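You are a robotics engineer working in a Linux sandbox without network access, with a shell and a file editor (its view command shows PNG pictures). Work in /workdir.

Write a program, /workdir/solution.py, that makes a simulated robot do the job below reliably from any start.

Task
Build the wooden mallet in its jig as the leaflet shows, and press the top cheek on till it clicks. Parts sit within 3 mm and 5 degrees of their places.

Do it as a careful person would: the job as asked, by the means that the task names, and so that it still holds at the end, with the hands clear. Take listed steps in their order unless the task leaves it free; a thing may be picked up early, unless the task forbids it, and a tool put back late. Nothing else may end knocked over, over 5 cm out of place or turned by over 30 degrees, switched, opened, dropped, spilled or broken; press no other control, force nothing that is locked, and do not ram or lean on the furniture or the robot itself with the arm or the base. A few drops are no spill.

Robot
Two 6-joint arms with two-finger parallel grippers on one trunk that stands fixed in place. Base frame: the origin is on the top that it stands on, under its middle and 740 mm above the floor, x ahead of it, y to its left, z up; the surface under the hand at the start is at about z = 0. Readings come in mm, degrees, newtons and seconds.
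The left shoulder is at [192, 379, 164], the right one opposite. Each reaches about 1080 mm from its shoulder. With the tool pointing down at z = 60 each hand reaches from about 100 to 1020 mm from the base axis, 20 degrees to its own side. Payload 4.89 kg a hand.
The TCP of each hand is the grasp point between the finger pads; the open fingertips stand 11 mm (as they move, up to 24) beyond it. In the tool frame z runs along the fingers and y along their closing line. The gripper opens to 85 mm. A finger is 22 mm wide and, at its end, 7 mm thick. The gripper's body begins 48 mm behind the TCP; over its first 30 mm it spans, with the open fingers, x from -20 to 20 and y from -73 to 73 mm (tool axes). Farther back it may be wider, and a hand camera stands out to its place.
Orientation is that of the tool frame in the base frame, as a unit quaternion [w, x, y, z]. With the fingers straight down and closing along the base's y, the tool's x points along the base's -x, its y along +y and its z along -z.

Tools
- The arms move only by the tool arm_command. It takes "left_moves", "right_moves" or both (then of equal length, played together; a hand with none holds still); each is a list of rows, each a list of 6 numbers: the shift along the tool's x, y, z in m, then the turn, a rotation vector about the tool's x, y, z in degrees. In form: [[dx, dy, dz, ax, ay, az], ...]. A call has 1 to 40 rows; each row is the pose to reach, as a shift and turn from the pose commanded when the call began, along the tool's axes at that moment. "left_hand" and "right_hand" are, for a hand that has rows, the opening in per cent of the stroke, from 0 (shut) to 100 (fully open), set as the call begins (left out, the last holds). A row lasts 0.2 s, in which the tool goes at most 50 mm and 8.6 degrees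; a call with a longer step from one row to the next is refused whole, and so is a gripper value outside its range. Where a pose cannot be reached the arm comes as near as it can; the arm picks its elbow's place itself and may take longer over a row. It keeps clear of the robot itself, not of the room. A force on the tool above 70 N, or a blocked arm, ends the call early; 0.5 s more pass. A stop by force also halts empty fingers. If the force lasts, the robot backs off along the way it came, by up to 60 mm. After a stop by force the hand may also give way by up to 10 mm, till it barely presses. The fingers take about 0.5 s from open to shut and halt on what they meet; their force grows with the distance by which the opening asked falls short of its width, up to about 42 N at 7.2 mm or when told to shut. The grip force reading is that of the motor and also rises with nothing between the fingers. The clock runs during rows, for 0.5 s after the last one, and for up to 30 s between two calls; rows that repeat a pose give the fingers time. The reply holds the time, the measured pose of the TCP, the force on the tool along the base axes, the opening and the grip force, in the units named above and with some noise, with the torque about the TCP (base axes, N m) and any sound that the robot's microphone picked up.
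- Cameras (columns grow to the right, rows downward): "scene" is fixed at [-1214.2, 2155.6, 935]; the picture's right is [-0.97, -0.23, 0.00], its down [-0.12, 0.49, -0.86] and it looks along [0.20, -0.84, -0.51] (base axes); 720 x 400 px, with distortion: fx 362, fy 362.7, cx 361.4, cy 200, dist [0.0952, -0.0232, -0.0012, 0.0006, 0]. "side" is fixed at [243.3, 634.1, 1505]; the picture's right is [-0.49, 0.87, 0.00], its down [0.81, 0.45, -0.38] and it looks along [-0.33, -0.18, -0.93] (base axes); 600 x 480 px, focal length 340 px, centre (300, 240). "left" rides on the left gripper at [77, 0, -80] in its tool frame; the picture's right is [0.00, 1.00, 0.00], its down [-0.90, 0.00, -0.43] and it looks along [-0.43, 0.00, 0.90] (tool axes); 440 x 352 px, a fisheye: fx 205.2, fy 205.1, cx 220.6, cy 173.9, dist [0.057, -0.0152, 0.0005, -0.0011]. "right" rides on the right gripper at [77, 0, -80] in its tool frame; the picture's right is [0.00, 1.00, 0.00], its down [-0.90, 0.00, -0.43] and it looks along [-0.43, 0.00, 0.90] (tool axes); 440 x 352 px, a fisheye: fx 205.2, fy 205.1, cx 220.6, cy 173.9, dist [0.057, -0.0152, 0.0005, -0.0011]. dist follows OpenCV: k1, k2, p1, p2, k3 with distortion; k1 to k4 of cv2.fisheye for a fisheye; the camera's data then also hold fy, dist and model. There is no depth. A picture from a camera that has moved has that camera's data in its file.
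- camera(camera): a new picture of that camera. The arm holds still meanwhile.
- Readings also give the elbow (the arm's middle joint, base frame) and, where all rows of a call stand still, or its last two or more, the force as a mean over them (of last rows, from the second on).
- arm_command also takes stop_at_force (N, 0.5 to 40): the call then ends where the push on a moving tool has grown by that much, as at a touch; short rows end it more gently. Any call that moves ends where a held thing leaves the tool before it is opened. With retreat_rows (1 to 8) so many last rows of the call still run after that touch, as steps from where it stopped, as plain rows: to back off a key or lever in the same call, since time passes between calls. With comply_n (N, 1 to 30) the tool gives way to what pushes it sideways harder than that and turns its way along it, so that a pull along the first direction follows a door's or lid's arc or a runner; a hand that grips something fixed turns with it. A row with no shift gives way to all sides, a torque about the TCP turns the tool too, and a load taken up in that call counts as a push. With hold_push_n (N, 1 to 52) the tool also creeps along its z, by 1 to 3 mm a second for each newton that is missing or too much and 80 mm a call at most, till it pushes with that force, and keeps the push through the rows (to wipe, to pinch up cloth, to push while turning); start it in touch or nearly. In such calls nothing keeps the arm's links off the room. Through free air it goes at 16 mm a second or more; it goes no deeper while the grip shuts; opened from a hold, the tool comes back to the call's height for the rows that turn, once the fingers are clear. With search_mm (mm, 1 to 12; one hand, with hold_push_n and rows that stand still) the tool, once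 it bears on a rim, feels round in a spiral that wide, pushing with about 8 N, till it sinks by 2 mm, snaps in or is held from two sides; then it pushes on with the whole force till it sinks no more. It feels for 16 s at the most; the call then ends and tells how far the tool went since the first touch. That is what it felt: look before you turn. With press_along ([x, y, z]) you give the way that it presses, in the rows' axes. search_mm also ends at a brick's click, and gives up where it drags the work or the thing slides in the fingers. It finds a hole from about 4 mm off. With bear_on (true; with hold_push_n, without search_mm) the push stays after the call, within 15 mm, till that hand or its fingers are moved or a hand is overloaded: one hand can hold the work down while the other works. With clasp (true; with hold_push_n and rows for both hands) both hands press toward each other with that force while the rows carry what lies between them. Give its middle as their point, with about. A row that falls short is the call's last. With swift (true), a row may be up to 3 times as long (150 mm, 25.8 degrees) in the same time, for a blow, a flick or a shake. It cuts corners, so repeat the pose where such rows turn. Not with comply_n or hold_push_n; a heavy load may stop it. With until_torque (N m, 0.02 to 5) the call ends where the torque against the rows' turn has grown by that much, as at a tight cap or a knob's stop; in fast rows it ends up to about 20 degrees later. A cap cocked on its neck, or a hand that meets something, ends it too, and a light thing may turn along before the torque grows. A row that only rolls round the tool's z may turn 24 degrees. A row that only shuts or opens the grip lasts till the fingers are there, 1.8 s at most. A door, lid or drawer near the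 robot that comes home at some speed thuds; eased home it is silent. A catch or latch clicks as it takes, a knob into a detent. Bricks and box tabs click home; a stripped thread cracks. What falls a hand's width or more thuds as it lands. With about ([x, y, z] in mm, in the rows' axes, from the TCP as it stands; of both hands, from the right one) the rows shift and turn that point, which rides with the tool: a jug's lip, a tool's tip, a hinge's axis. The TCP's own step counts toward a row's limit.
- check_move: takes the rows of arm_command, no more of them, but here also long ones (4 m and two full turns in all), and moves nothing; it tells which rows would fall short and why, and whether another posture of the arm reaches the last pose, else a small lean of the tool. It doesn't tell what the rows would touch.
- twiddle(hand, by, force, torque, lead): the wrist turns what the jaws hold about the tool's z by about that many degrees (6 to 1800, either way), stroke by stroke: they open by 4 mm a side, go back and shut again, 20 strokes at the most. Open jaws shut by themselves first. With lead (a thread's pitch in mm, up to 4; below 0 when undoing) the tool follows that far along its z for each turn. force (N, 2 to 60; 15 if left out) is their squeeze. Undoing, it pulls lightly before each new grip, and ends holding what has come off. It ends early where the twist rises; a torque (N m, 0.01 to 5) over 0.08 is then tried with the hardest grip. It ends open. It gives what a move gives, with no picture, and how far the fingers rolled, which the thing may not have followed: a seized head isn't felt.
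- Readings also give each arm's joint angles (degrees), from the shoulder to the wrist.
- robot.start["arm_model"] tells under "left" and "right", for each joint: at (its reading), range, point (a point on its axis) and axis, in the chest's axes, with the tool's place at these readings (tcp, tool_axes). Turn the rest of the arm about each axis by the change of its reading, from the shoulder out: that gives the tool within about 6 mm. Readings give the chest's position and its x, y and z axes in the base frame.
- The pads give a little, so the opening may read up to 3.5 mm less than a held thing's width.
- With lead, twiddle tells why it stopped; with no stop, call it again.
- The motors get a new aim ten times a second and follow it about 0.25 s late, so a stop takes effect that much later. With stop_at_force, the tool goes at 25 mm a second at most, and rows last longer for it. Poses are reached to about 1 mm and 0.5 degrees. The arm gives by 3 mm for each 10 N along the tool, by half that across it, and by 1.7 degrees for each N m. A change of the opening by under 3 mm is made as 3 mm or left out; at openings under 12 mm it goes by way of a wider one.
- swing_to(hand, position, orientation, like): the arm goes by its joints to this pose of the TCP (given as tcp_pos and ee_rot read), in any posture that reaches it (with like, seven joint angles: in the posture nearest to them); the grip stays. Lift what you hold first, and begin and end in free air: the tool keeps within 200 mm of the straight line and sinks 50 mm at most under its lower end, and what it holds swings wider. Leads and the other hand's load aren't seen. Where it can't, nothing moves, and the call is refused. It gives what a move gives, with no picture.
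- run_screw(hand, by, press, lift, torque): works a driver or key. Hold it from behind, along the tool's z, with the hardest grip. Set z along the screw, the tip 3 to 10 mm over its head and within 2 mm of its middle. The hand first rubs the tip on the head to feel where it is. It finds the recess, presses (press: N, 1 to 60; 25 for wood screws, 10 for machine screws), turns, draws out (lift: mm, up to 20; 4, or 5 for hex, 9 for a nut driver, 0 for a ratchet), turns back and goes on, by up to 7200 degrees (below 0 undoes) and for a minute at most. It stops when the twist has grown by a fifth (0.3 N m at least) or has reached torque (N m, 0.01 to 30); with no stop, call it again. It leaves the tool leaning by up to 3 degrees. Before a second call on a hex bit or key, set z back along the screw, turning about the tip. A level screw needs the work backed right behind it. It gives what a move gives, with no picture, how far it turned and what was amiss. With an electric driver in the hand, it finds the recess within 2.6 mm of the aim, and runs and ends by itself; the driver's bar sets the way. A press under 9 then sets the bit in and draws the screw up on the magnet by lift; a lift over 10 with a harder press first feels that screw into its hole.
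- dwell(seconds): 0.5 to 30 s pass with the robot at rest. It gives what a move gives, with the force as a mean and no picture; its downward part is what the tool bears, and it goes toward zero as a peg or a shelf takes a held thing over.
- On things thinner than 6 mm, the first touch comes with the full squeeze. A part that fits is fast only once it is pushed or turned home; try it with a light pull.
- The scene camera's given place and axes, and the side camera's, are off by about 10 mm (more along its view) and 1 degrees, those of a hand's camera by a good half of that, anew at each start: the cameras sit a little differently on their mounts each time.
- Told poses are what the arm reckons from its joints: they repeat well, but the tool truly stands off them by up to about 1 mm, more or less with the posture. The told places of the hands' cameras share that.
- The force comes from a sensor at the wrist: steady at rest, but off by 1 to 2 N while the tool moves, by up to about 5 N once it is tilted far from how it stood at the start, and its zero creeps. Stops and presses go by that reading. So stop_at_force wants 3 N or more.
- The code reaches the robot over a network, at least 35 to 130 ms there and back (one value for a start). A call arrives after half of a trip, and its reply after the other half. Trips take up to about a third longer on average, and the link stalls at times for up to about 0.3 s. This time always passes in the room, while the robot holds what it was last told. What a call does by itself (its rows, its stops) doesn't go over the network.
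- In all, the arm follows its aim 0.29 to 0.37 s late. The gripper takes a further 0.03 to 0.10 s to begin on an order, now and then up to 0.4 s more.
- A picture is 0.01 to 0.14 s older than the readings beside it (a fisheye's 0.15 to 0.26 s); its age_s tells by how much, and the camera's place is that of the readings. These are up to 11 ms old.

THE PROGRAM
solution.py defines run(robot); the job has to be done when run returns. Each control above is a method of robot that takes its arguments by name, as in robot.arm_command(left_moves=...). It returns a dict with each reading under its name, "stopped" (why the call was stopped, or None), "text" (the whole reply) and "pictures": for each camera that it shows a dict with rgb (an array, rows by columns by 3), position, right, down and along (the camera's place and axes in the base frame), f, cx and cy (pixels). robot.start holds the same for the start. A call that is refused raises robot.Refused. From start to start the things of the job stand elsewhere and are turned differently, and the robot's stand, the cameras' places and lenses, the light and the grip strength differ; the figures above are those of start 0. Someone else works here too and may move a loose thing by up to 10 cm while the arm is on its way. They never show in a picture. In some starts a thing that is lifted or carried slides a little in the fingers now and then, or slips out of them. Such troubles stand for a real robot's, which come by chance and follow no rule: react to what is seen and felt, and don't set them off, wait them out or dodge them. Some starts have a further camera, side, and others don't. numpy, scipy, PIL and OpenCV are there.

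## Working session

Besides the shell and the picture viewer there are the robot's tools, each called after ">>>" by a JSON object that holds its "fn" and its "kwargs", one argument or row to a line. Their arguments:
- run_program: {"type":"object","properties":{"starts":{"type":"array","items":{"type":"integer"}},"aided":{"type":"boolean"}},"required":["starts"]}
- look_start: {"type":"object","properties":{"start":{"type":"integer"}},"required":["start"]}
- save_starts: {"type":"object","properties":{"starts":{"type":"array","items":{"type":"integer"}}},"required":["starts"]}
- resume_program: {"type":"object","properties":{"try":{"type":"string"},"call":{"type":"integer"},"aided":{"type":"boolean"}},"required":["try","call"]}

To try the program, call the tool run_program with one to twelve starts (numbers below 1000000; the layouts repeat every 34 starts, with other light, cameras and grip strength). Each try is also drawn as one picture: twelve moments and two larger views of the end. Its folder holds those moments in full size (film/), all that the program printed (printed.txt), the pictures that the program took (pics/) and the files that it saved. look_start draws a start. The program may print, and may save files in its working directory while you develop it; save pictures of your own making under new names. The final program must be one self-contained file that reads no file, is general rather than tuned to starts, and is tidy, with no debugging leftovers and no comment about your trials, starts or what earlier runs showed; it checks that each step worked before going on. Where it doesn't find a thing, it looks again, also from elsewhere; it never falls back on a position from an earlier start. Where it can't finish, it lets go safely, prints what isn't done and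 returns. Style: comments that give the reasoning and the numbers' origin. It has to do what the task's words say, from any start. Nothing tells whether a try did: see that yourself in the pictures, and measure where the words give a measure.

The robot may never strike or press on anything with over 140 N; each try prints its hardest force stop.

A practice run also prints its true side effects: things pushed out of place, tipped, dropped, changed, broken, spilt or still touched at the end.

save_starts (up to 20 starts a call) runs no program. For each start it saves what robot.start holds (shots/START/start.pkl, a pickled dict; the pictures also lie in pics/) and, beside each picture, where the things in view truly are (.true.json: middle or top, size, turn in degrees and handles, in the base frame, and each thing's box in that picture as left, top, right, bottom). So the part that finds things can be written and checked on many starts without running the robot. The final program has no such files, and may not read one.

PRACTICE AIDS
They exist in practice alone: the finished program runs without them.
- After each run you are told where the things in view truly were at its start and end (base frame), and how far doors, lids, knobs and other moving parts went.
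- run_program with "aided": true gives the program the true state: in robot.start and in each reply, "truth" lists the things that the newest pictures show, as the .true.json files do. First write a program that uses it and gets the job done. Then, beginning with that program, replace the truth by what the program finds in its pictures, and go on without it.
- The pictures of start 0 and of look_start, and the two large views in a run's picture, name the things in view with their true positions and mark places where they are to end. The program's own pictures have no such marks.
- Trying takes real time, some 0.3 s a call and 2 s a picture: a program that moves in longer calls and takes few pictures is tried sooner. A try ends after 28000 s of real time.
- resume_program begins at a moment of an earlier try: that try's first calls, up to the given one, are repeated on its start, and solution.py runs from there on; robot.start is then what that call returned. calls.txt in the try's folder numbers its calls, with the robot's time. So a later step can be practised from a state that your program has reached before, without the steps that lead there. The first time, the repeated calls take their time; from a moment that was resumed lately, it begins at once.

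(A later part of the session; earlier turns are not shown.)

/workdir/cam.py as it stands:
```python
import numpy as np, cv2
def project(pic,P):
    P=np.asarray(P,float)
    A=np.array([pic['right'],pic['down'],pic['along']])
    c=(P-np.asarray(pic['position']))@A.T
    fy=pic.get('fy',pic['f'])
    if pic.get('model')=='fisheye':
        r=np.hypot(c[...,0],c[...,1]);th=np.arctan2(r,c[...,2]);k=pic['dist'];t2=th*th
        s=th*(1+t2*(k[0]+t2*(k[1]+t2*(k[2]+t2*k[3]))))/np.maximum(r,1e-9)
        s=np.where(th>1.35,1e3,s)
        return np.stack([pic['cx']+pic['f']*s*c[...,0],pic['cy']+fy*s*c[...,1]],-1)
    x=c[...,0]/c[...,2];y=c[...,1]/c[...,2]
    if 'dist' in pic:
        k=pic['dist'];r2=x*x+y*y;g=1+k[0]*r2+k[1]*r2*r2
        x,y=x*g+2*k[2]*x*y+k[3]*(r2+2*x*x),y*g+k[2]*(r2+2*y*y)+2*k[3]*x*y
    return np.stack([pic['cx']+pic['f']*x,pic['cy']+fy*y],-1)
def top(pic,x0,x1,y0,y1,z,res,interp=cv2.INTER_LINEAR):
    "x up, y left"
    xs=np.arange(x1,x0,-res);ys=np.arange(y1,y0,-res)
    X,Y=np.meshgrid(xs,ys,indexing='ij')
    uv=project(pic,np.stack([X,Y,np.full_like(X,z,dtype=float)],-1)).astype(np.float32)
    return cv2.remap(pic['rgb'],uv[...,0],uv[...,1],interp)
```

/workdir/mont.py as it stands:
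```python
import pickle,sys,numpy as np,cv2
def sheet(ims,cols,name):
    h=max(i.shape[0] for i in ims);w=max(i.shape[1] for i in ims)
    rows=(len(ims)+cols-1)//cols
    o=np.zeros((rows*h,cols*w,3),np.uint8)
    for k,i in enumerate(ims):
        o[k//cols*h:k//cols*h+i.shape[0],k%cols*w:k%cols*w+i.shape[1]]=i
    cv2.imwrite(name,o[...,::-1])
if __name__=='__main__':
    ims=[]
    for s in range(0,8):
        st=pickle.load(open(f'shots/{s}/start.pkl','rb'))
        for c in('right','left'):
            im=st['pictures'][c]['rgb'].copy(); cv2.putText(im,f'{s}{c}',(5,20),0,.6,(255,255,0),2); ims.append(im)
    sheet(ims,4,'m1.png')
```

View /workdir/m1.png

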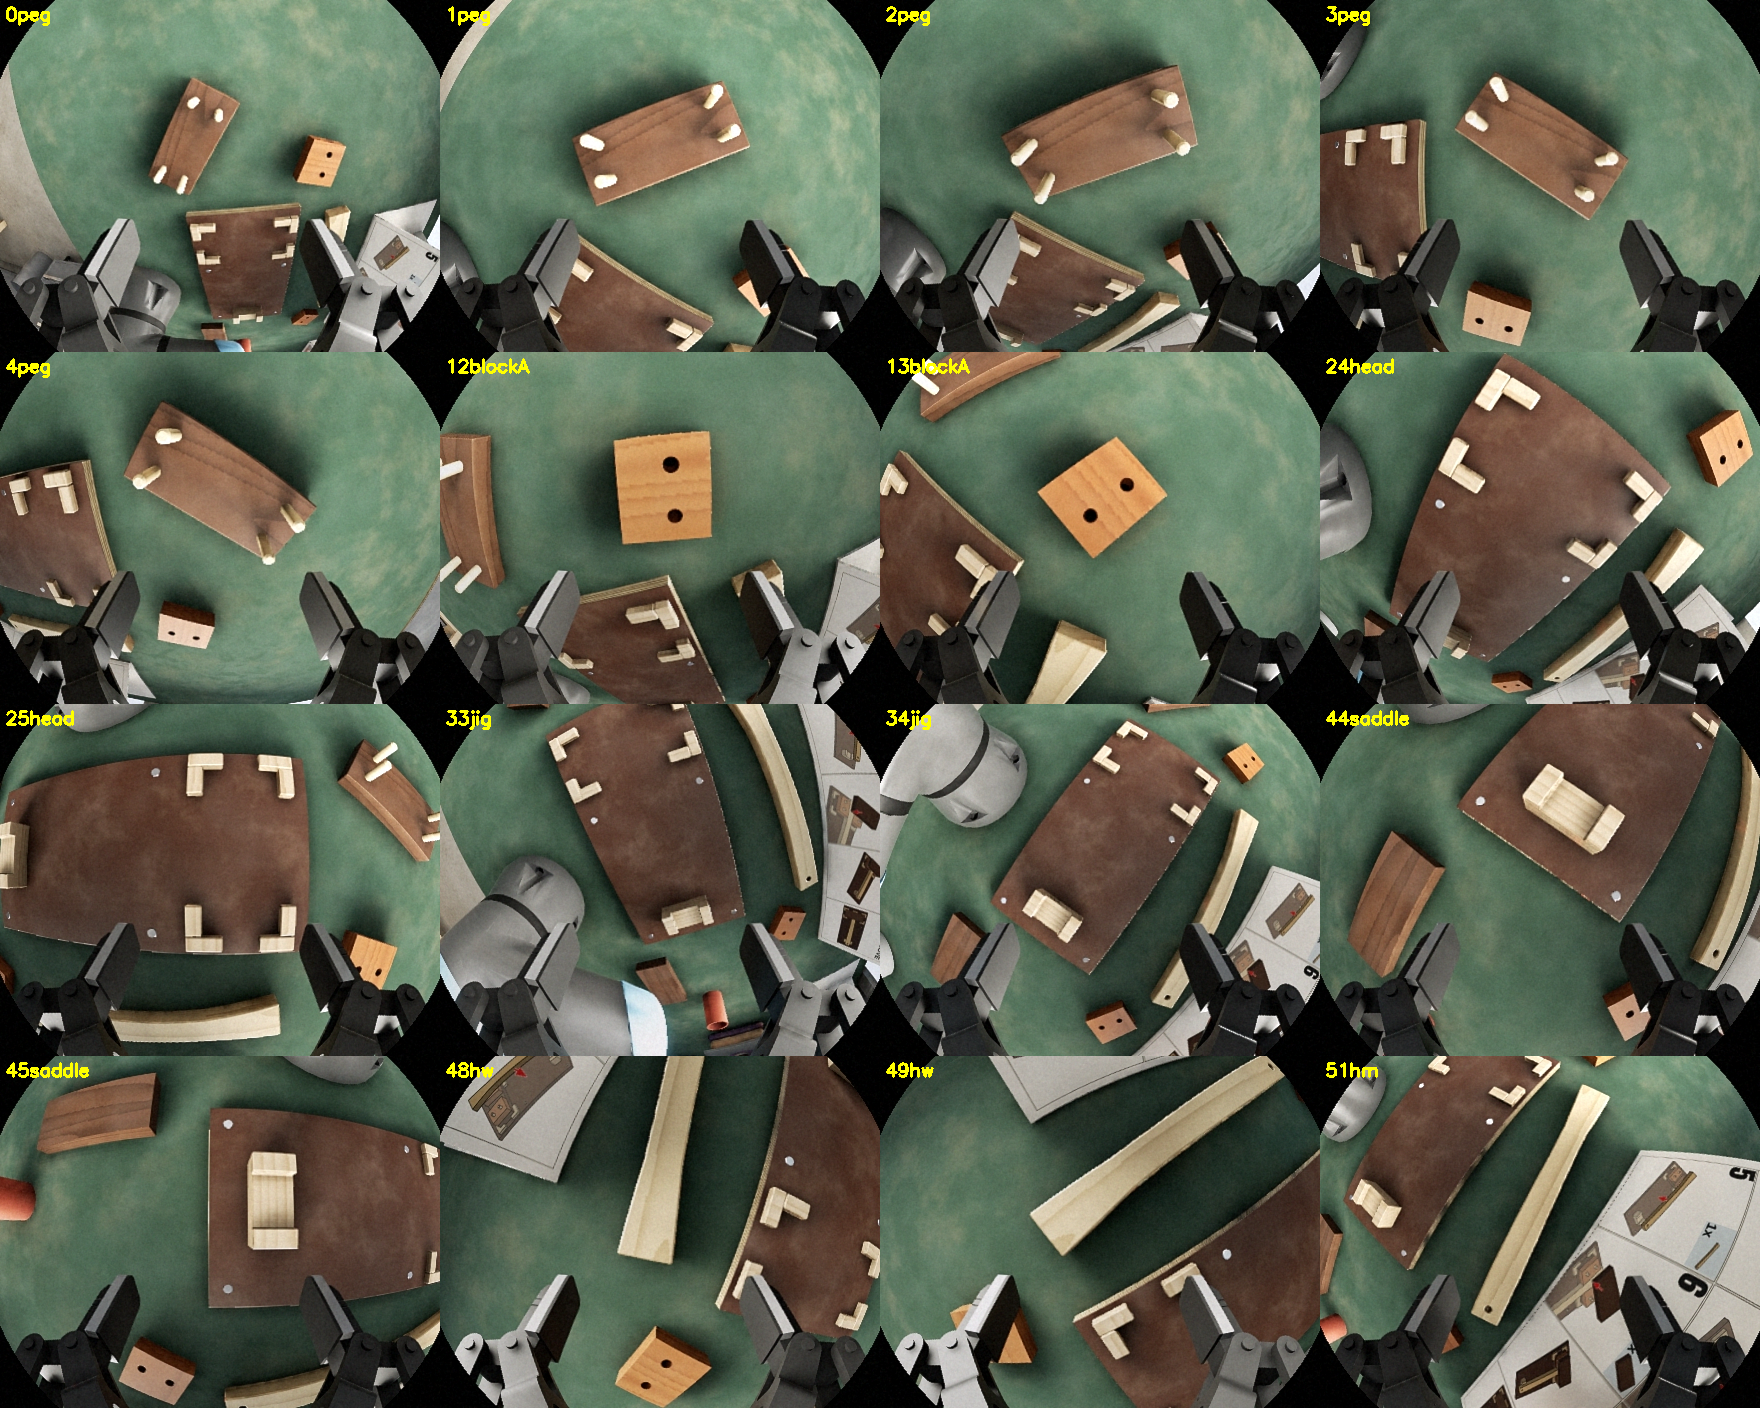

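```bash
cd /workdir; cat > ba0.py <<'E'
import pickle,cv2,numpy as np
from cam import *;from mont import sheet
from scipy.optimize import least_squares
from scipy.spatial.transform import Rotation as Rot
o=pickle.load(open('runs/006_start0/out.pkl','rb'))
def corr(p,c):
    q=dict(p);A=np.array([p['right'],p['down'],p['along']]).T
    u,_,vt=np.linalg.svd(A);A=u@vt
    q['position']=p['position']+A@c[:3];A=A@Rot.from_rotvec(c[3:6],degrees=True).as_matrix()
    q['right'],q['down'],q['along']=A.T
    if len(c)>6: q['f']=p['f']+c[6];q['fy']=p['fy']+c[6];q['cx']=p['cx']+c[7];q['cy']=p['cy']+c[8]
    return q
def blob(p,P,dark,r=4,win=9):
    res=0.25
    im=top(p,P[0]-win,P[0]+win,P[1]-win,P[1]+win,P[2],res).astype(float)
    g=im[...,0] if dark else im[...,2]
    lo,hi=np.percentile(g,[4,60]) if dark else np.percentile(g,[40,97])
    if hi-lo<45:return None
    m=(g<(lo+hi)/2) if dark else (g>(lo+hi)/2)
    n,l,s,c=cv2.connectedComponentsWithStats(m.astype(np.uint8))
    for i in range(1,n):
        x,y,w,h,a=s[i]
        if x>0 and y>0 and x+w<g.shape[1] and y+h<g.shape[0] and 0.6<a*res*res/(np.pi*r*r)<1.6 and 0.75<w/h<1.33:
            return np.array([P[0]+win-c[i][1]*res,P[1]+win-c[i][0]*res,P[2]]),np.sqrt(a*res*res/np.pi)
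if __name__=='__main__':
    ims=[top(o[35][1],150,500,200,780,12,0.5),top(o[13][1],300,450,610,760,19,0.25)]
    cv2.imwrite('m1.png',ims[0][...,::-1]);cv2.imwrite('m2.png',ims[1][...,::-1])
E
python3 ba0.py
```

```text
(no output)
```

View /workdir/m1.png

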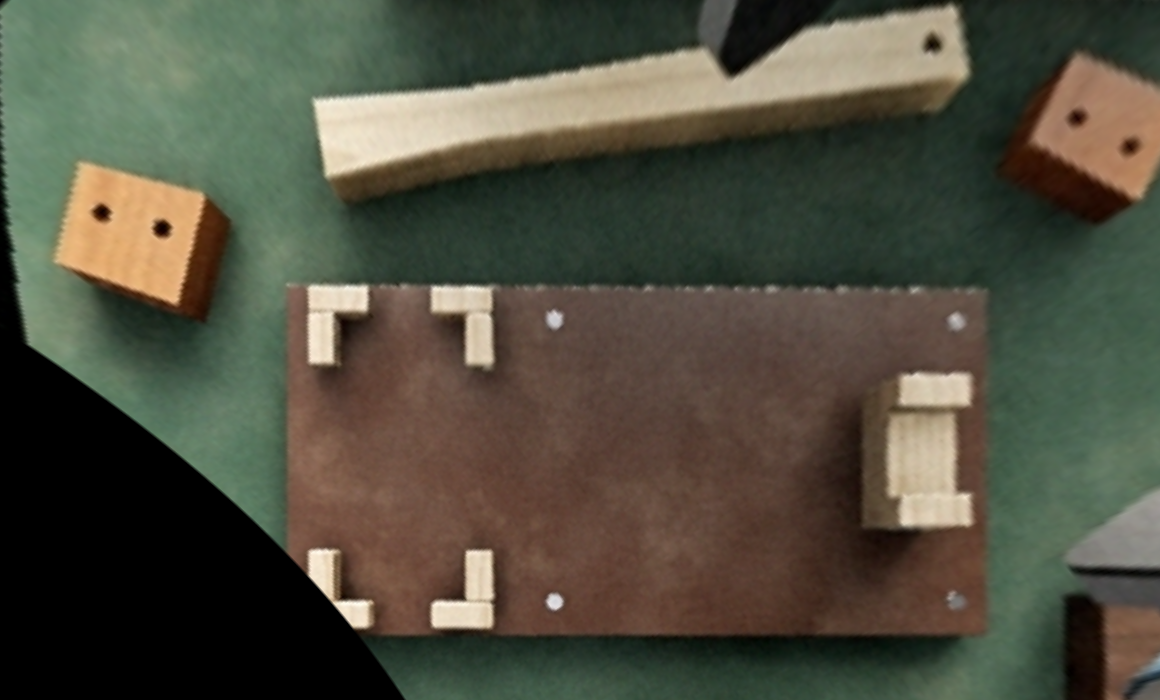

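```bash
cd /workdir; cat > ba1.py <<'E'
from ba0 import *
def loc(c,yaw,p): 
    a=np.radians(yaw);return [c[0]+np.cos(a)*p[0]-np.sin(a)*p[1],c[1]+np.sin(a)*p[0]+np.cos(a)*p[1],19]
P=np.array([[337,502,13],[337,304,13],[200,502,13],[200,304,13],loc([373,687],-104,[14,5]),loc([373,687],-104,[-14,5]),loc([428,239],-117,[14,-5]),loc([428,239],-117,[-14,-5]),loc([441,454],-81,[136,0])],float)
dark=[0]*4+[1]*5
c=np.zeros(9)
for it in range(3):
    obs=[];rad={}
    for k,(n,p,r) in enumerate(o):
        q=corr(p,c)
        for j in range(len(P)):
            uv=project(q,P[j]);d=np.linalg.norm(P[j]-q['position'])
            if not(30<uv[0]<410 and 20<uv[1]<215) or d>300:continue
            b=blob(q,P[j],dark[j],win=13 if it==0 else 8)
            if b: obs.append((k,j,project(q,b[0]),d));rad.setdefault(j,[]).append(b[1])
    for nc in (6,9) if it==2 else (6,):
        def res(x):
            cc=np.r_[x[:nc],np.zeros(9-nc)];PP=x[nc:].reshape(-1,3)
            return np.concatenate([project(corr(o[k][1],cc),PP[j])-uv for k,j,uv,d in obs]+[0.01*(PP-P).ravel()])
        s=least_squares(res,np.r_[c[:nc],P.ravel()],loss='soft_l1',f_scale=.5)
        r=s.fun[:2*len(obs)].reshape(-1,2)
        print(len(obs),nc,s.x[:nc].round(2),'median px',np.median(np.linalg.norm(r,axis=1)).round(2),'rms',np.sqrt((r**2).mean()).round(2))
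        if nc==6:c=np.r_[s.x[:6],0,0,0];P=s.x[6:].reshape(-1,3)
print(P.round(2),{j:(len(v),np.median(v).round(2)) for j,v in rad.items()})
print(np.linalg.norm(P[4]-P[5]),np.linalg.norm(P[6]-P[7]))
np.save('c0.npy',c[:6])
E
python3 ba1.py
```

```text
59 6 [ 1.01 -0.45 15.56 -0.52 -0.11 -0.34] median px 0.26 rms 1.57
120 6 [ 1.16 -0.7  16.99 -0.53 -0.21 -0.12] median px 0.27 rms 0.24
120 6 [ 1.14 -0.7  16.97 -0.53 -0.2  -0.12] median px 0.27 rms 0.24
120 9 [ 1.08 -0.74 17.33 -0.62 -0.58 -0.16 -0.36 -1.45  0.29] median px 0.25 rms 0.23
[[338.73 495.4   12.6 ]
 [338.89 305.21  12.63]
 [206.46 495.38  12.48]
 [206.67 305.03  12.51]
 [375.67 672.75  19.43]
 [382.56 699.95  19.36]
 [417.51 229.31  19.54]
 [430.43 254.19  19.39]
 [464.45 321.08  18.34]] {4: (20, np.float64(3.99)), 5: (16, np.float64(4.02)), 2: (21, np.float64(3.73)), 0: (24, np.float64(3.84)), 3: (10, np.float64(3.76)), 1: (13, np.float64(3.72)), 6: (5, np.float64(4.0)), 7: (6, np.float64(4.0)), 8: (5, np.float64(3.94))}
28.055504451238146 28.040110662421522
```

```bash
cd /workdir; cat > ortho.py <<'E'
from ba0 import *
c=np.load('c0.npy')
V=[(n,corr(p,c)) for n,p,r in o]
def fuse(names,cen,yaw,hx,hy,z,res,grid=10):
    "u right = local x, v up = local y"
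    a=np.radians(yaw);u=np.arange(-hx,hx+1e-6,res);v=np.arange(hy,-hy-1e-6,-res)
    U,W=np.meshgrid(u,v)
    P=np.stack([cen[0]+U*np.cos(a)-W*np.sin(a),cen[1]+U*np.sin(a)+W*np.cos(a),np.full_like(U,z)],-1)
    st=[]
    for n,p in V:
        if n not in names:continue
        uv=project(p,P).astype(np.float32)
        im=cv2.remap(p['rgb'],uv[...,0],uv[...,1],cv2.INTER_CUBIC).astype(np.float32)
        bad=(np.hypot(uv[...,0]-220,uv[...,1]-174)>215)|(uv[...,1]<1)|((uv[...,1]>215)&(abs(uv[...,0]-220)>75))|(uv[...,1]>300)
        im[bad]=np.nan;st.append(im)
    im=np.nan_to_num(np.nanmedian(st,0)).astype(np.uint8)
    for g in range(-400,400,grid):
        x=int(round((g+hx)/res));y=int(round((hy-g)/res))
        cv2.line(im,(x,0),(x,8),(255,255,0));cv2.line(im,(0,y),(8,y),(255,255,0))
        if g%(2*grid)==0:
            cv2.putText(im,str(g),(x-8,20),0,.4,(255,255,0));cv2.putText(im,str(g),(10,y+4),0,.4,(255,255,0))
    return im
if __name__=='__main__':
    import warnings;warnings.simplefilter('ignore')
    a=fuse(['blockA'],[379.1,686.35],-104.2,40,40,19.3,.2)
    b=fuse(['blockB','hn'],[423.97,241.75],-117.4,40,40,19.3,.2)
    p1=fuse(['peg'],[215,729],56,80,40,19.3,.2)
    p2=fuse(['peg'],[215,729],56,80,40,48,.2)
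    h=fuse(['hw','hm','hn'],[441,454],-81,160,30,19,.2)
    j=fuse(['head','jig'],[272.7,560],0,90,60,20,.2)
    s=fuse(['saddle'],[272.7,330],0,50,60,31,.2)
    W=1620
    def row(ims):
        r=np.hstack([np.pad(i,((0,max(k.shape[0] for k in ims)-i.shape[0]),(0,0),(0,0))) for i in ims]);return np.pad(r,((0,0),(0,W-r.shape[1]),(0,0)))
    cv2.imwrite('m1.png',np.vstack([row([a,b,p1]),row([h]),row([j,s])])[...,::-1])
E
python3 ortho.py
```

```text
(no output)
```

View /workdir/m1.png

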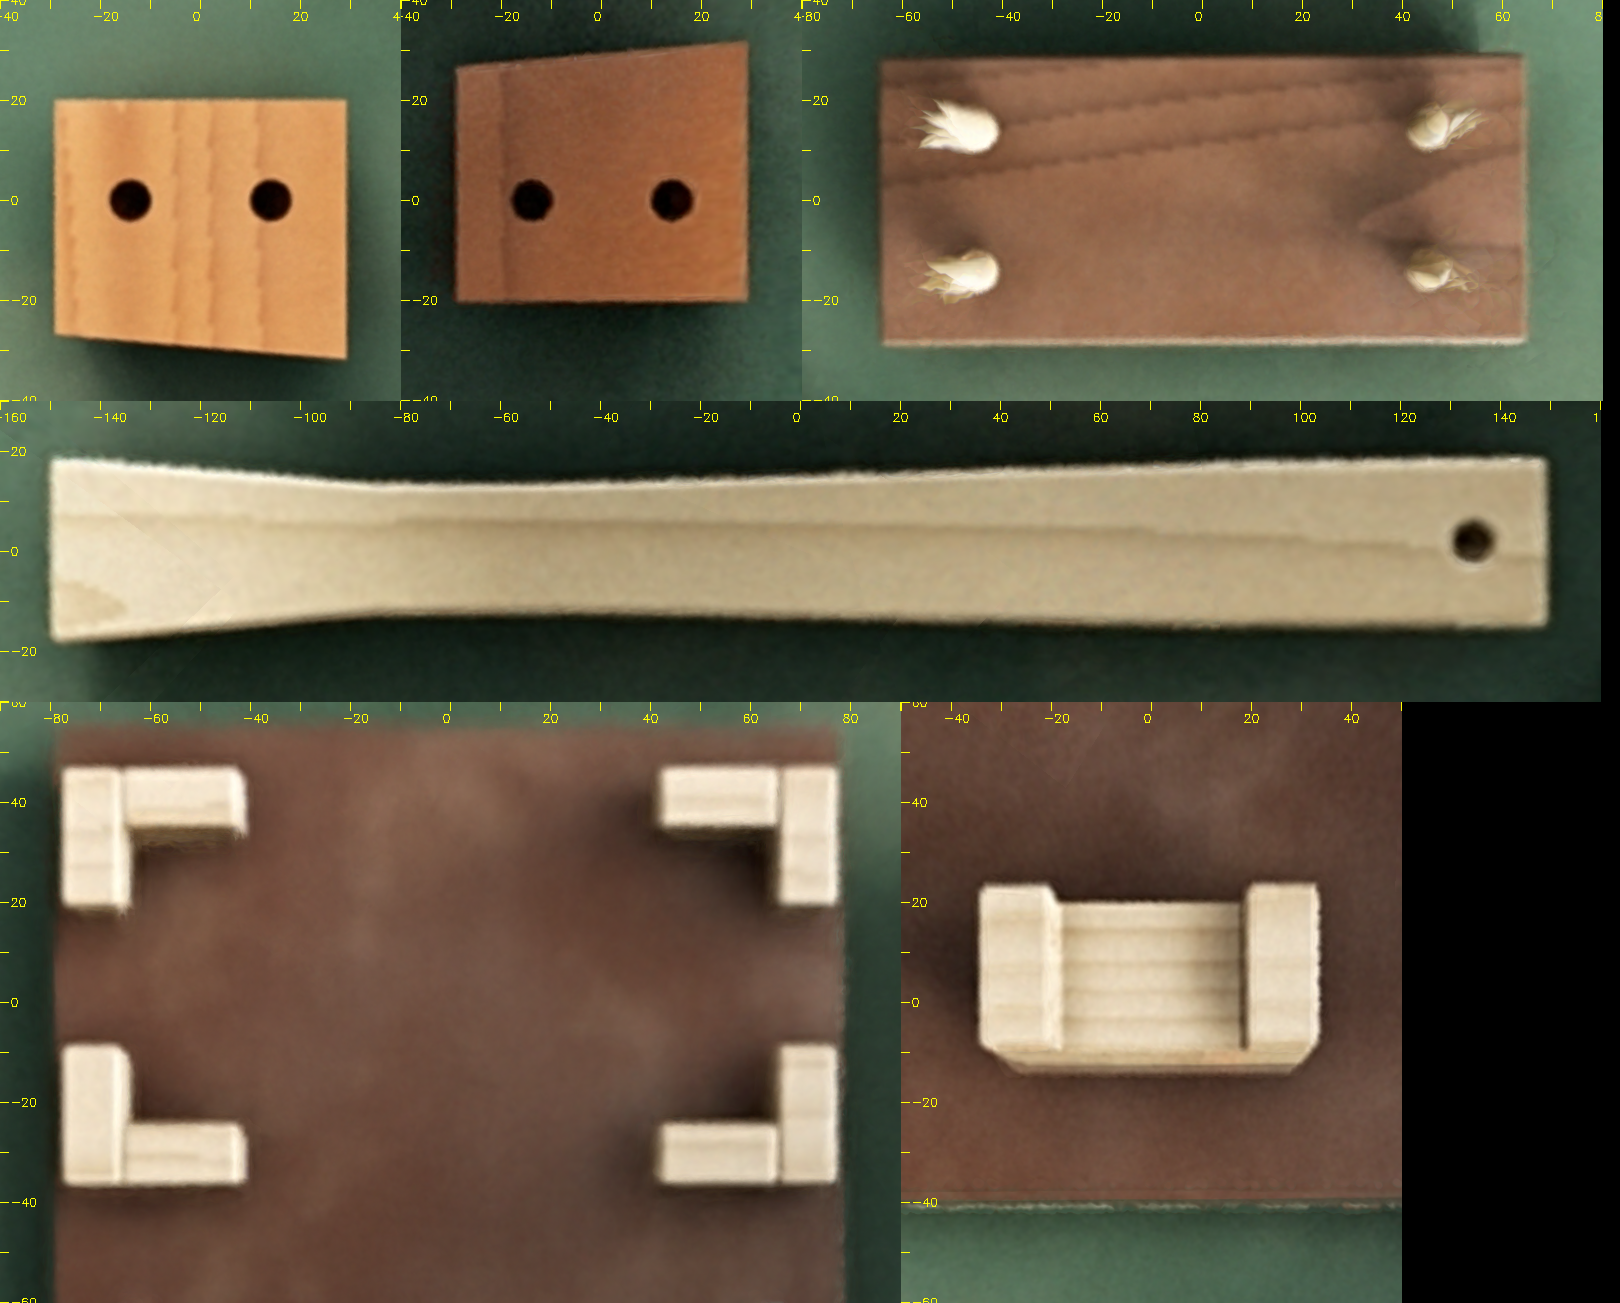

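```bash
cd /workdir; cat > dims.py <<'E'
from ortho import *
from scipy.ndimage import gaussian_filter1d, map_coordinates
import warnings;warnings.simplefilter('ignore')
def prof(p,A,B,n,w,L=3.):
    "edge offset (mm, along horizontal n) of segment A-B in one view"
    A,B,n=map(np.array,(A,B,n));s=np.arange(-L-2,L+2,.1)
    P=(A+np.linspace(0,1,12)[:,None]*(B-A))[:,None]+s[None,:,None]*n
    uv=project(p,P)
    if (np.hypot(uv[...,0]-220,uv[...,1]-174)>205).any() or (uv[...,1]<3).any() or ((uv[...,1]>210)&(abs(uv[...,0]-220)>70)).any() or (uv[...,1]>290).any():return
    if np.linalg.norm(A-p['position'])>270:return
    g=map_coordinates(p['rgb']@np.array(w,float),[uv[...,1],uv[...,0]],order=3).mean(0)
    d=-gaussian_filter1d(g,4,order=1)[20:-20];i=d.argmax()
    if 0<i<len(d)-1 and d[i]>.5:return s[20+i]
def edge(cen,yaw,A,B,z,w=(1,0,0),sil=True,name=''):
    a=np.radians(yaw);R=np.array([[np.cos(a),-np.sin(a),0],[np.sin(a),np.cos(a),0],[0,0,1]])
    A,B=[R@[*x,z]+[*cen,0] for x in(A,B)];t=(B-A)/np.linalg.norm(B-A);n=np.array([t[1],-t[0],0])
    D=[]
    for nm,p in V:
        v=p['position']-(A+B)/2
        if sil and v@n>0:continue
        r=prof(p,A,B,n,w)
        if r is not None:D.append((r,v@n/v[2]))
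    D=np.array(D)
    if len(D)==0:return np.nan
    if name:
        k=least_squares(lambda x:x[0]-x[1]*D[:,1]-D[:,0],[0,0],loss='cauchy',f_scale=.2).x
        print(name,len(D),'median %.2f'%np.median(D[:,0]),'| off %.2f dz %.2f'%tuple(k))
    return np.median(D[:,0])
W=(2.5,-1.5,0)
print('block');c=[379.12,686.35];y=-104.2
edge(c,y,(20,20),(-20,20),19.4,W,name='outer 20');edge(c,y,(29,-20),(29,12),19.4,W,name='+29');edge(c,y,(-29,12),(-29,-20),19.4,W,name='-29')
f=lambda u:(u,-29.25-u*.0875)
edge(c,y,f(-25),f(-10),19.4,W,name='inner a');edge(c,y,f(10),f(25),19.4,W,name='inner b')
print('handle');c=[441,454];y=-81+.6
for u in (-146,-138,-130,-120,-110,-100,-92,-84,-75,-60,-40,-20,0,20,40,60,80,100,120,140):
    h=np.interp(u,[-150,-88,-50,100,150],[18.3,13,13,16.5,16.5])
    a=edge(c,y,(u+2,h),(u-2,h),19.2,sil=False);b=edge(c,y,(u-2,-h),(u+2,-h),19.2,sil=False)
    print(u,round(2*h+a+b,1),round((a-b)/2,1),end=' | ')
print();edge(c,y,(-150,12),(-150,-12),19.2,name='wide end');edge(c,y,(150,-12),(150,12),19.2,sil=False,name='hole end')
print('jig');c=[272.7,565.3];y=0
for sx in(1,-1):
  for sy in (1,-1):
    def e(A,B,**k):
        A=(A[0]*sx,A[1]*sy);B=(B[0]*sx,B[1]*sy)
        if sx*sy<0:A,B=B,A
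        return edge(c,y,A,B,20.2,(0,1,0),**k)
    e((66,26),(66,16),name=f'{sx}{sy} in x66');e((45,30),(60,30),name='   in y30');e((78,18),(78,38),name='   out x78');e((74,42),(45,42),name='   out y42')
edge(c,y,(80,-200),(80,-90),12.2,W,name='board +80');edge(c,y,(-80,-90),(-80,-200),12.2,W,name='board -80');edge(c,y,(30,50),(-30,50),12.2,W,name='board y50');edge(c,y,(-60,-275),(60,-275),12.2,W,name='board y-275')
G=(0,1,0)
edge(c,y,(30,-242),(30,-218),41,G,name='ear +30');edge(c,y,(-30,-218),(-30,-242),41,G,name='ear -30');edge(c,y,(18,-218),(18,-242),41,G,name='ear in +18');edge(c,y,(-18,-242),(-18,-218),41,G,name='ear in -18')
edge(c,y,(28,-215),(20,-215),41,G,name='ear y-215');edge(c,y,(20,-245),(28,-245),41,G,name='ear y-245');edge(c,y,(12,-215),(-12,-215),31,G,name='floor y-215')
print('cheek');c=[215,729];y=56
edge(c,y,(65,-8),(65,8),19.3,W,name='+65');edge(c,y,(-65,8),(-65,-8),19.3,W,name='-65');edge(c,y,(25,29),(-25,29),19.3,W,name='+29');edge(c,y,(-25,-29),(25,-29),19.3,W,name='-29')
ims=[]
for k,pt in((2,(45,14)),(4,(45,14)),(4,(-45,-14)),(4,(45,-14))):
    a=np.radians(56);P=np.array([215+np.cos(a)*pt[0]-np.sin(a)*pt[1],729+np.sin(a)*pt[0]+np.cos(a)*pt[1],36]);uv=project(V[k][1],P).astype(int)
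    ims.append(cv2.resize(V[k][1]['rgb'][uv[1]-25:uv[1]+25,uv[0]-25:uv[0]+25],None,fx=6,fy=6,interpolation=cv2.INTER_CUBIC))
sheet(ims,4,'m1.png')
E
python3 dims.py
```

```text
block
outer 20 12 median 0.10 | off 0.28 dz -0.76
+29 14 median 0.20 | off 0.13 dz 0.17
-29 12 median 0.15 | off 0.09 dz 0.25
inner a 11 median 0.10 | off 0.13 dz -0.08
inner b 12 median 0.10 | off 0.10 dz -0.06
handle
-146 35.8 1.7 | -138 34.5 1.8 | -130 33.5 1.7 | -120 31.6 1.6 | -110 30.2 1.6 | -100 28.5 1.5 | -92 27.1 1.4 | -84 25.8 1.5 | -75 25.8 1.3 | -60 25.6 1.2 | -40 26.2 1.2 | -20 26.9 1.0 | 0 28.2 0.9 | 20 29.4 0.9 | 40 30.5 0.9 | 60 31.6 0.7 | 80 32.8 0.6 | 100 33.3 0.4 | 120 33.6 0.5 | 140 34.1 0.2 | 
wide end 8 median 0.10 | off 0.33 dz -0.69
hole end 4 median -0.40 | off -0.13 dz -0.71
jig
11 in x66 11 median 0.10 | off 0.29 dz -0.62
   in y30 6 median -0.35 | off 1.15 dz -1.98
   out x78 11 median -0.70 | off -0.68 dz 0.00
   out y42 8 median -0.45 | off -0.12 dz -0.58
1-1 in x66 7 median -0.10 | off 0.50 dz -1.06
   in y30 12 median 0.40 | off 0.71 dz -1.29
   out x78 10 median -0.75 | off -0.79 dz 0.10
   out y42 8 median -0.85 | off -0.72 dz -0.57
-11 in x66 3 median -0.00 | off 0.04 dz -0.29
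   in y30 5 median -0.60 | off 0.86 dz -1.47
   out x78 12 median -0.50 | off -0.15 dz -0.99
   out y42 10 median -0.40 | off -0.27 dz -0.38
-1-1 in x66 2 median 0.35 | off 2.15 dz -31.37
   in y30 11 median 0.40 | off 0.74 dz -1.37
   out x78 13 median -0.60 | off -0.13 dz -1.00
   out y42 8 median -0.75 | off -0.51 dz -1.03
board +80 5 median 2.30 | off 2.70 dz -1.20
board -80 12 median 1.95 | off 2.38 dz -1.31
board y-275 3 median 0.30 | off 0.88 dz -2.37
ear +30 12 median 1.60 | off 2.18 dz -2.69
ear -30 8 median 1.45 | off 1.98 dz -2.65
ear in +18 5 median -1.00 | off -0.75 dz -2.13
ear in -18 3 median -0.90 | off -0.07 dz -3.72
ear y-215 4 median -1.15 | off 0.09 dz -2.73
ear y-245 10 median -1.20 | off -0.33 dz -1.68
floor y-215 5 median -0.40 | off -0.47 dz 0.20
cheek
+65 10 median -0.25 | off -0.21 dz -0.02
-65 11 median -0.60 | off -0.05 dz -1.45
+29 9 median -0.40 | off -0.19 dz -0.69
-29 9 median -0.20 | off -0.07 dz -0.49
```

View /workdir/m1.png

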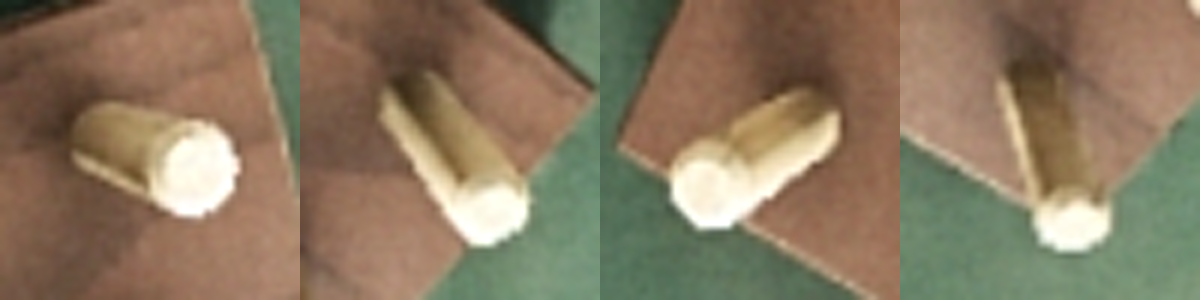

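```bash
mkdir -p /workdir/src; cd /workdir/src; cat > a_head.py <<'E'
"""Builds the wooden mallet in its jig."""
import cv2
import numpy as np
from scipy.ndimage import gaussian_filter1d
from scipy.spatial.transform import Rotation

UP = np.array([0.0, 0.0, 1.0])


class Trouble(Exception):
    """A step cannot be done; the text says what is amiss."""


def unit(v):
    return v / np.maximum(np.linalg.norm(v, axis=-1, keepdims=True), 1e-9)


def wrap(degrees, period=360.0):
    return (degrees + period / 2) % period - period / 2


def frame(x=0.0, y=0.0, z=0.0, yaw=0.0):
    """A level 4 x 4 frame."""
    return nudge([x, y, z, 0.0, 0.0, yaw])


def nudge(step):
    """The frame that a shift (mm) and a rotation vector (degrees) lead to."""
    result = np.eye(4)
    result[:3, :3] = cv2.Rodrigues(np.radians(np.asarray(step[3:], float)))[0]
    result[:3, 3] = step[:3]
    return result


def apply(transform, points):
    return np.asarray(points, float) @ transform[:3, :3].T + transform[:3, 3]


def heading(transform):
    """The turn of a frame about the vertical, read from its y axis."""
    return np.degrees(np.arctan2(-transform[0, 1], transform[1, 1]))


def lean(transform):
    """How far a frame's z axis is off the vertical."""
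    return np.degrees(np.arccos(np.clip(transform[2, 2], -1, 1)))


E
cat > b_kin.py <<'E'
# ---------------------------------------------------------------------------
# The arms
#
# A tool pose is (x, y, z, yaw, tilt).  The closing line always stays level, as
# the parts' gripped faces are upright.  With a tilt the wrist leans towards
# the direction `yaw`, and the camera, on the other side, rises.

# Link sizes in mm, from robot.start["arm_model"]; the arms are mirror images.
ARM_BASE = {"left": np.array([60.0, 420.0, 164.0]), "right": np.array([60.0, -420.0, 164.0])}
UPPER_ARM, FOREARM, WRIST_ASIDE, WRIST_AHEAD, WRIST_TO_TCP = 425.0, 392.0, 134.0, 100.0, 242.0
MAST = (np.zeros(3), np.array([0.0, 0.0, 1200.0]), 45.0)  # the post between the arms


def tool_frames(poses):
    poses = np.asarray(poses, float)
    yaw, tilt = np.radians(poses[..., 3]), np.radians(poses[..., 4:5])
    ahead = np.stack([np.cos(yaw), np.sin(yaw), 0 * yaw], -1)
    result = np.zeros(poses.shape[:-1] + (4, 4))
    result[..., :3, 0] = np.sin(tilt) * UP - np.cos(tilt) * ahead
    result[..., :3, 1] = np.cross(UP, ahead)
    result[..., :3, 2] = -np.cos(tilt) * UP - np.sin(tilt) * ahead
    result[..., :3, 3] = poses[..., :3]
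    result[..., 3, 3] = 1
    return result


def tool_pose(transform):
    """The pose nearest to a tool frame."""
    return np.r_[transform[:3, 3], heading(transform), np.degrees(np.arctan2(transform[2, 0], -transform[2, 2]))]


def fingertip(width):
    """How far the fingertips stand beyond the TCP, as felt on the bench."""
    return np.interp(width, [17, 29, 42, 58, 68, 85], [24.4, 23.9, 22.4, 20.0, 17.0, 11.1])


def gap(capsule, other):
    """Distance between capsules (end, end, radius); the first is sampled along its length."""
    start, end, radius = capsule
    points = start + np.linspace(0, 1, 9).reshape((-1,) + (1,) * start.ndim) * (end - start)
    axis = other[1] - other[0]
    along = np.clip(((points - other[0]) * axis).sum(-1) / (axis * axis).sum(-1), 0, 1)
    return np.linalg.norm(points - other[0] - along[..., None] * axis, axis=-1).min(0) - radius - other[2]


class Posture:
    """Elbow-up inverse kinematics of one arm for many tool poses, with capsules round its links."""

    def __init__(self, side, poses):
        tool = tool_frames(np.atleast_2d(poses))
        tcp, across, closing, along = (tool[:, :3, k] for k in (3, 0, 1, 2))
        hand = 1.0 if side == "right" else -1.0
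        base = ARM_BASE[side]
        wrist3 = tcp - WRIST_TO_TCP * along
        out = wrist3 - base
        radius = np.hypot(out[:, 0], out[:, 1])
        bearing = np.arctan2(out[:, 1], out[:, 0]) - hand * np.arcsin(np.minimum(WRIST_ASIDE / radius, 1))
        ahead = np.stack([np.cos(bearing), np.sin(bearing), 0 * bearing], -1)
        aside = hand * np.cross(UP, ahead)
        link = hand * unit(np.cross(along, aside))
        wrist2 = wrist3 - WRIST_AHEAD * link
        wrist1 = wrist2 - 127 * aside
        forward, rise = ((wrist1 - base) * ahead).sum(-1), wrist1[:, 2] - base[2]
        cosine = (forward ** 2 + rise ** 2 - UPPER_ARM ** 2 - FOREARM ** 2) / (2 * UPPER_ARM * FOREARM)
        bend = np.arccos(np.clip(cosine, -1, 1))
        lift = np.arctan2(forward, rise) - np.arctan2(FOREARM * np.sin(bend), UPPER_ARM + FOREARM * np.cos(bend))
        upper = np.sin(lift)[:, None] * ahead + np.cos(lift)[:, None] * UP
        elbow = base + 7 * aside + UPPER_ARM * upper
        roll = np.degrees(np.arctan2((np.cross(-link, across) * along).sum(-1), -(link * across).sum(-1)))
        self.bearing = wrap(np.degrees(bearing))
        # The joints' ranges less a few degrees; a nearly straight elbow is left out too.
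        self.reachable = ((radius > WRIST_ASIDE + 20) & (abs(self.bearing) < 166) & (abs(roll) < 168)
                          & (bend > np.radians(20)) & (bend < np.radians(161)) & (lift > np.radians(-90)))
        centre = np.broadcast_to(base, tcp.shape)
        self.trunk = [(centre - 164 * UP, centre + 20 * UP, 60),
                      (base + 38 * aside, base + 158 * aside, 60),
                      (base + 138 * aside, base + 138 * aside + 400 * upper, 50)]
        self.forearm = [(elbow + 20 * aside, elbow + 140 * aside, 55), (elbow, wrist1, 38)]
        self.wrist = [(wrist1 - 20 * aside, wrist1 + 120 * aside, 40),
                      (wrist2 - 10 * link, wrist2 + 110 * link, 40),
                      (wrist3 - 20 * along, wrist3 + 100 * along, 40)]
        self.hand = [(tcp - 142 * along, tcp - 52 * along, 22),
                     (tcp - 65 * along - 40 * closing, tcp - 65 * along + 40 * closing, 22),
                     (tcp + 77 * across - 100 * along, tcp + 47 * across - 105 * along, 2)]
        self.links = self.trunk + self.forearm + self.wrist + self.hand

    def free(self, others):
        """Which poses keep clear of the robot itself.

        With these capsules, 40 mm is the distance at which check_move stops objecting.
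        """
        gaps = [gap(a, b) for a in self.wrist + self.hand for b in self.trunk]
        gaps += [gap(a, b) - 10 for a in self.links[1:] for b in others]
        return self.reachable & (np.min(gaps, 0) > 40)


E
cat > t_survey.py <<'E'
import pickle
class Arm:
    def __init__(s,robot,side):
        s.robot=robot;s.side=side;s.read(robot.start)
    def read(s,r):
        w,x,y,z=r[s.side+'_ee_rot'];s.tool=np.eye(4);s.tool[:3,:3]=Rotation.from_quat([x,y,z,w]).as_matrix();s.tool[:3,3]=r[s.side+'_tcp_pos'];s.width=r[s.side+'_width'];s.reply=r
    def go(s,*way,**kw):
        q=tool_pose(s.tool);P=[]
        for g in way:
            g=np.array(g,float)
            n=int(np.ceil(max(1,np.linalg.norm(g[:3]-q[:3])/45,np.linalg.norm(g[3:]-q[3:])/8)))
            P+=[q+(g-q)*(k+1)/n for k in range(n)];q=g
        P+=[q,q]
        ok=Posture(s.side,P).free([MAST])
        if not ok.all():print('NOTFREE',way)
        for i in range(0,len(P),38):
            rel=np.linalg.inv(s.tool)@tool_frames(P[i:i+38])
            rows=np.c_[rel[:,:3,3]/1000,Rotation.from_matrix(rel[:,:3,:3]).as_rotvec(degrees=True)]
            s.read(s.robot.arm_command(**{s.side+'_moves':rows.tolist()},**kw))
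        e=tool_pose(s.tool)-q
        if abs(e[:3]).max()>2 or s.reply['stopped']:print('ERR',s.side,q,e.round(2),s.reply['stopped'])
    def snap(s):
        r=s.robot.camera(camera=s.side);return dict(side=s.side,pic=r['pictures'][s.side],tool=s.tool.copy(),width=s.width,truth=r.get('truth'))
def run(robot):
    L,R=Arm(robot,'left'),Arm(robot,'right');out=[]
    for a in(L,R):
        q=tool_pose(a.tool);q[2]=max(q[2],340);a.go(q)
    R.go([430,-330,380,0,0])
    for q in ([400,800,330,30,25],[486,550,330,0,25],[600,600,330,90,25],[486,300,330,0,25],[600,150,330,-90,25],[450,30,330,-20,25]):
        L.go(q);out.append(L.snap())
    pickle.dump(out,open('out.pkl','wb'))
E
cat a_head.py b_kin.py t_survey.py > ../solution.py
```

```text
(no output)
```

>>> {"fn": "run_program", "kwargs": {
  "starts": [0,7,9,20],
  "aided": true
}}

```text
start 0: the program ran to its end; ended at 24 s after 15 calls; force stops 0; side effects: none; picture: runs/007_start0/film.png
truly, at the start (base frame, mm): pegged mallet cheek middle [215.0, 729.0, 25.0], turned -34.0 degrees; mallet core block middle [373.0, 687.0, 10.0], turned -104.0 degrees; mallet core block middle [428.0, 239.0, 10.0], turned -117.0 degrees; mallet handle middle [441.0, 454.0, 9.0], turned -81.0 degrees; smooth mallet cheek middle [181.0, 176.0, 10.0], turned 1.0 degrees; new sanding sleeve middle [260.0, 75.0, 38.0], turned -90.0 degrees; spindle knob middle [290.0, -245.0, 166.0], turned -90.0 degrees; drum washer middle [290.0, -245.0, 149.0], turned -90.0 degrees; sander leaflet middle [599.0, -245.0, 133.0], turned -90.0 degrees; worn sanding sleeve middle [290.0, -245.0, 106.0], turned -90.0 degrees; spindle sanding machine middle [291.0, -245.0, 85.0], turned -90.0 degrees; mallet leaflet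 middle [601.0, 365.0, 133.0], turned -90.0 degrees
truly, at the end (base frame, mm): pegged mallet cheek middle [215.0, 729.0, 25.0], turned -34.0 degrees; mallet core block middle [373.0, 687.0, 10.0], turned -104.0 degrees; mallet core block middle [428.0, 239.0, 10.0], turned -117.0 degrees; mallet handle middle [441.0, 454.0, 9.0], turned -81.0 degrees; smooth mallet cheek middle [181.0, 176.0, 10.0], turned 1.0 degrees; spindle knob middle [290.0, -245.0, 166.0], turned -90.0 degrees; drum washer middle [290.0, -245.0, 149.0], turned -90.0 degrees; worn sanding sleeve middle [290.0, -245.0, 106.0], turned -90.0 degrees; sander leaflet middle [599.0, -245.0, 133.0], turned -90.0 degrees; new sanding sleeve middle [260.0, 75.0, 38.0], turned -90.0 degrees; spindle sanding machine middle [291.0, -245.0, 85.0], turned -90.0 degrees; mallet leaflet middle [601.0, 365.0, 133.0], turned -90.0 degrees

start 7: the program ran to its end; ended at 24 s after 15 calls; force stops 0; side effects: none; picture: runs/007_start7/film.png
truly, at the start (base frame, mm): pegged mallet cheek middle [284.0, 414.0, 25.0], turned -32.0 degrees; mallet core block middle [405.0, 451.0, 10.0], turned 107.0 degrees; mallet core block middle [350.0, -46.0, 10.0], turned -92.0 degrees; mallet handle middle [408.0, 236.0, 9.0], turned -92.0 degrees; smooth mallet cheek middle [197.0, -91.0, 10.0], turned 121.0 degrees; mallet leaflet middle [599.0, 263.0, 133.0], turned -84.0 degrees; label feeder middle [301.0, 1000.0, 38.0], turned -90.0 degrees
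truly, at the end (base frame, mm): pegged mallet cheek middle [284.0, 414.0, 25.0], turned -32.0 degrees; mallet core block middle [405.0, 451.0, 10.0], turned 107.0 degrees; mallet core block middle [350.0, -46.0, 10.0], turned -92.0 degrees; mallet handle middle [408.0, 236.0, 9.0], turned -92.0 degrees; smooth mallet cheek middle [197.0, -91.0, 10.0], turned 121.0 degrees; spindle knob middle [290.0, -545.0, 166.0], turned -90.0 degrees; drum washer middle [290.0, -545.0, 149.0], turned -90.0 degrees; mallet leaflet middle [599.0, 263.0, 133.0], turned -84.0 degrees; worn sanding sleeve middle [290.0, -545.0, 106.0], turned -90.0 degrees; new sanding sleeve middle [260.0, -225.0, 38.0], turned -90.0 degrees; sander leaflet middle [599.0, -545.0, 133.0], turned -90.0 degrees; spindle sanding machine middle [291.0, -545.0, 85.0], turned -90.0 degrees

start 9: the program ran to its end; ended at 24 s after 15 calls; force stops 0; side effects: none; picture: runs/007_start9/film.png
truly, at the start (base frame, mm): pegged mallet cheek middle [390.0, 476.0, 25.0], turned 173.0 degrees; mallet core block middle [187.0, 358.0, 10.0], turned -89.0 degrees; mallet core block middle [430.0, -73.0, 10.0], turned -87.0 degrees; mallet handle middle [415.0, 154.0, 9.0], turned -93.0 degrees; smooth mallet cheek middle [223.0, -81.0, 10.0], turned 169.0 degrees; mallet leaflet middle [621.0, 237.0, 133.0], turned -87.0 degrees; label feeder middle [301.0, 1000.0, 38.0], turned -90.0 degrees; new sanding sleeve middle [260.0, -225.0, 38.0], turned -90.0 degrees
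truly, at the end (base frame, mm): pegged mallet cheek middle [390.0, 476.0, 25.0], turned 173.0 degrees; mallet core block middle [187.0, 358.0, 10.0], turned -89.0 degrees; mallet core block middle [430.0, -73.0, 10.0], turned -87.0 degrees; mallet handle middle [415.0, 154.0, 9.0], turned -93.0 degrees; smooth mallet cheek middle [223.0, -81.0, 10.0], turned 169.0 degrees; spindle knob middle [290.0, -545.0, 166.0], turned -90.0 degrees; drum washer middle [290.0, -545.0, 149.0], turned -90.0 degrees; mallet leaflet middle [621.0, 237.0, 133.0], turned -87.0 degrees; worn sanding sleeve middle [290.0, -545.0, 106.0], turned -90.0 degrees; new sanding sleeve middle [260.0, -225.0, 38.0], turned -90.0 degrees; sander leaflet middle [599.0, -545.0, 133.0], turned -90.0 degrees; spindle sanding machine middle [291.0, -545.0, 85.0], turned -90.0 degrees

start 20: the program ran to its end; ended at 26 s after 15 calls; force stops 0; side effects: none; picture: runs/007_start20/film.png
truly, at the start (base frame, mm): pegged mallet cheek middle [121.0, 226.0, 25.0], turned 89.0 degrees; mallet core block middle [427.0, 354.0, 10.0], turned -44.0 degrees; mallet core block middle [406.0, -99.0, 10.0], turned -75.0 degrees; mallet handle middle [426.0, 133.0, 9.0], turned -105.0 degrees; smooth mallet cheek middle [196.0, -110.0, 10.0], turned 24.0 degrees; mallet leaflet middle [609.0, 221.0, 133.0], turned -86.0 degrees; new sanding sleeve middle [260.0, -225.0, 38.0], turned -90.0 degrees
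truly, at the end (base frame, mm): pegged mallet cheek middle [121.0, 226.0, 25.0], turned 89.0 degrees; mallet core block middle [427.0, 354.0, 10.0], turned -44.0 degrees; mallet core block middle [406.0, -99.0, 10.0], turned -75.0 degrees; mallet handle middle [426.0, 133.0, 9.0], turned -105.0 degrees; smooth mallet cheek middle [196.0, -110.0, 10.0], turned 24.0 degrees; spindle knob middle [290.0, -545.0, 166.0], turned -90.0 degrees; drum washer middle [290.0, -545.0, 149.0], turned -90.0 degrees; mallet leaflet middle [609.0, 221.0, 133.0], turned -86.0 degrees; worn sanding sleeve middle [290.0, -545.0, 106.0], turned -90.0 degrees; new sanding sleeve middle [260.0, -225.0, 38.0], turned -90.0 degrees; sander leaflet middle [599.0, -545.0, 133.0], turned -90.0 degrees; spindle sanding machine middle [291.0, -545.0, 85.0], turned -90.0 degrees
```

```bash
cd /workdir; cat runs/007_*/printed.txt | cut -c1-200; python3 - <<'E'
import pickle,cv2,numpy as np
from mont import sheet
ims=[]
for s in (9,20):
    o=pickle.load(open(f'runs/007_start{s}/out.pkl','rb'))
    ims+=[r['pic']['rgb'] for r in o]
sheet(ims,3,'m1.png')
E
```

```text
(no output)
```

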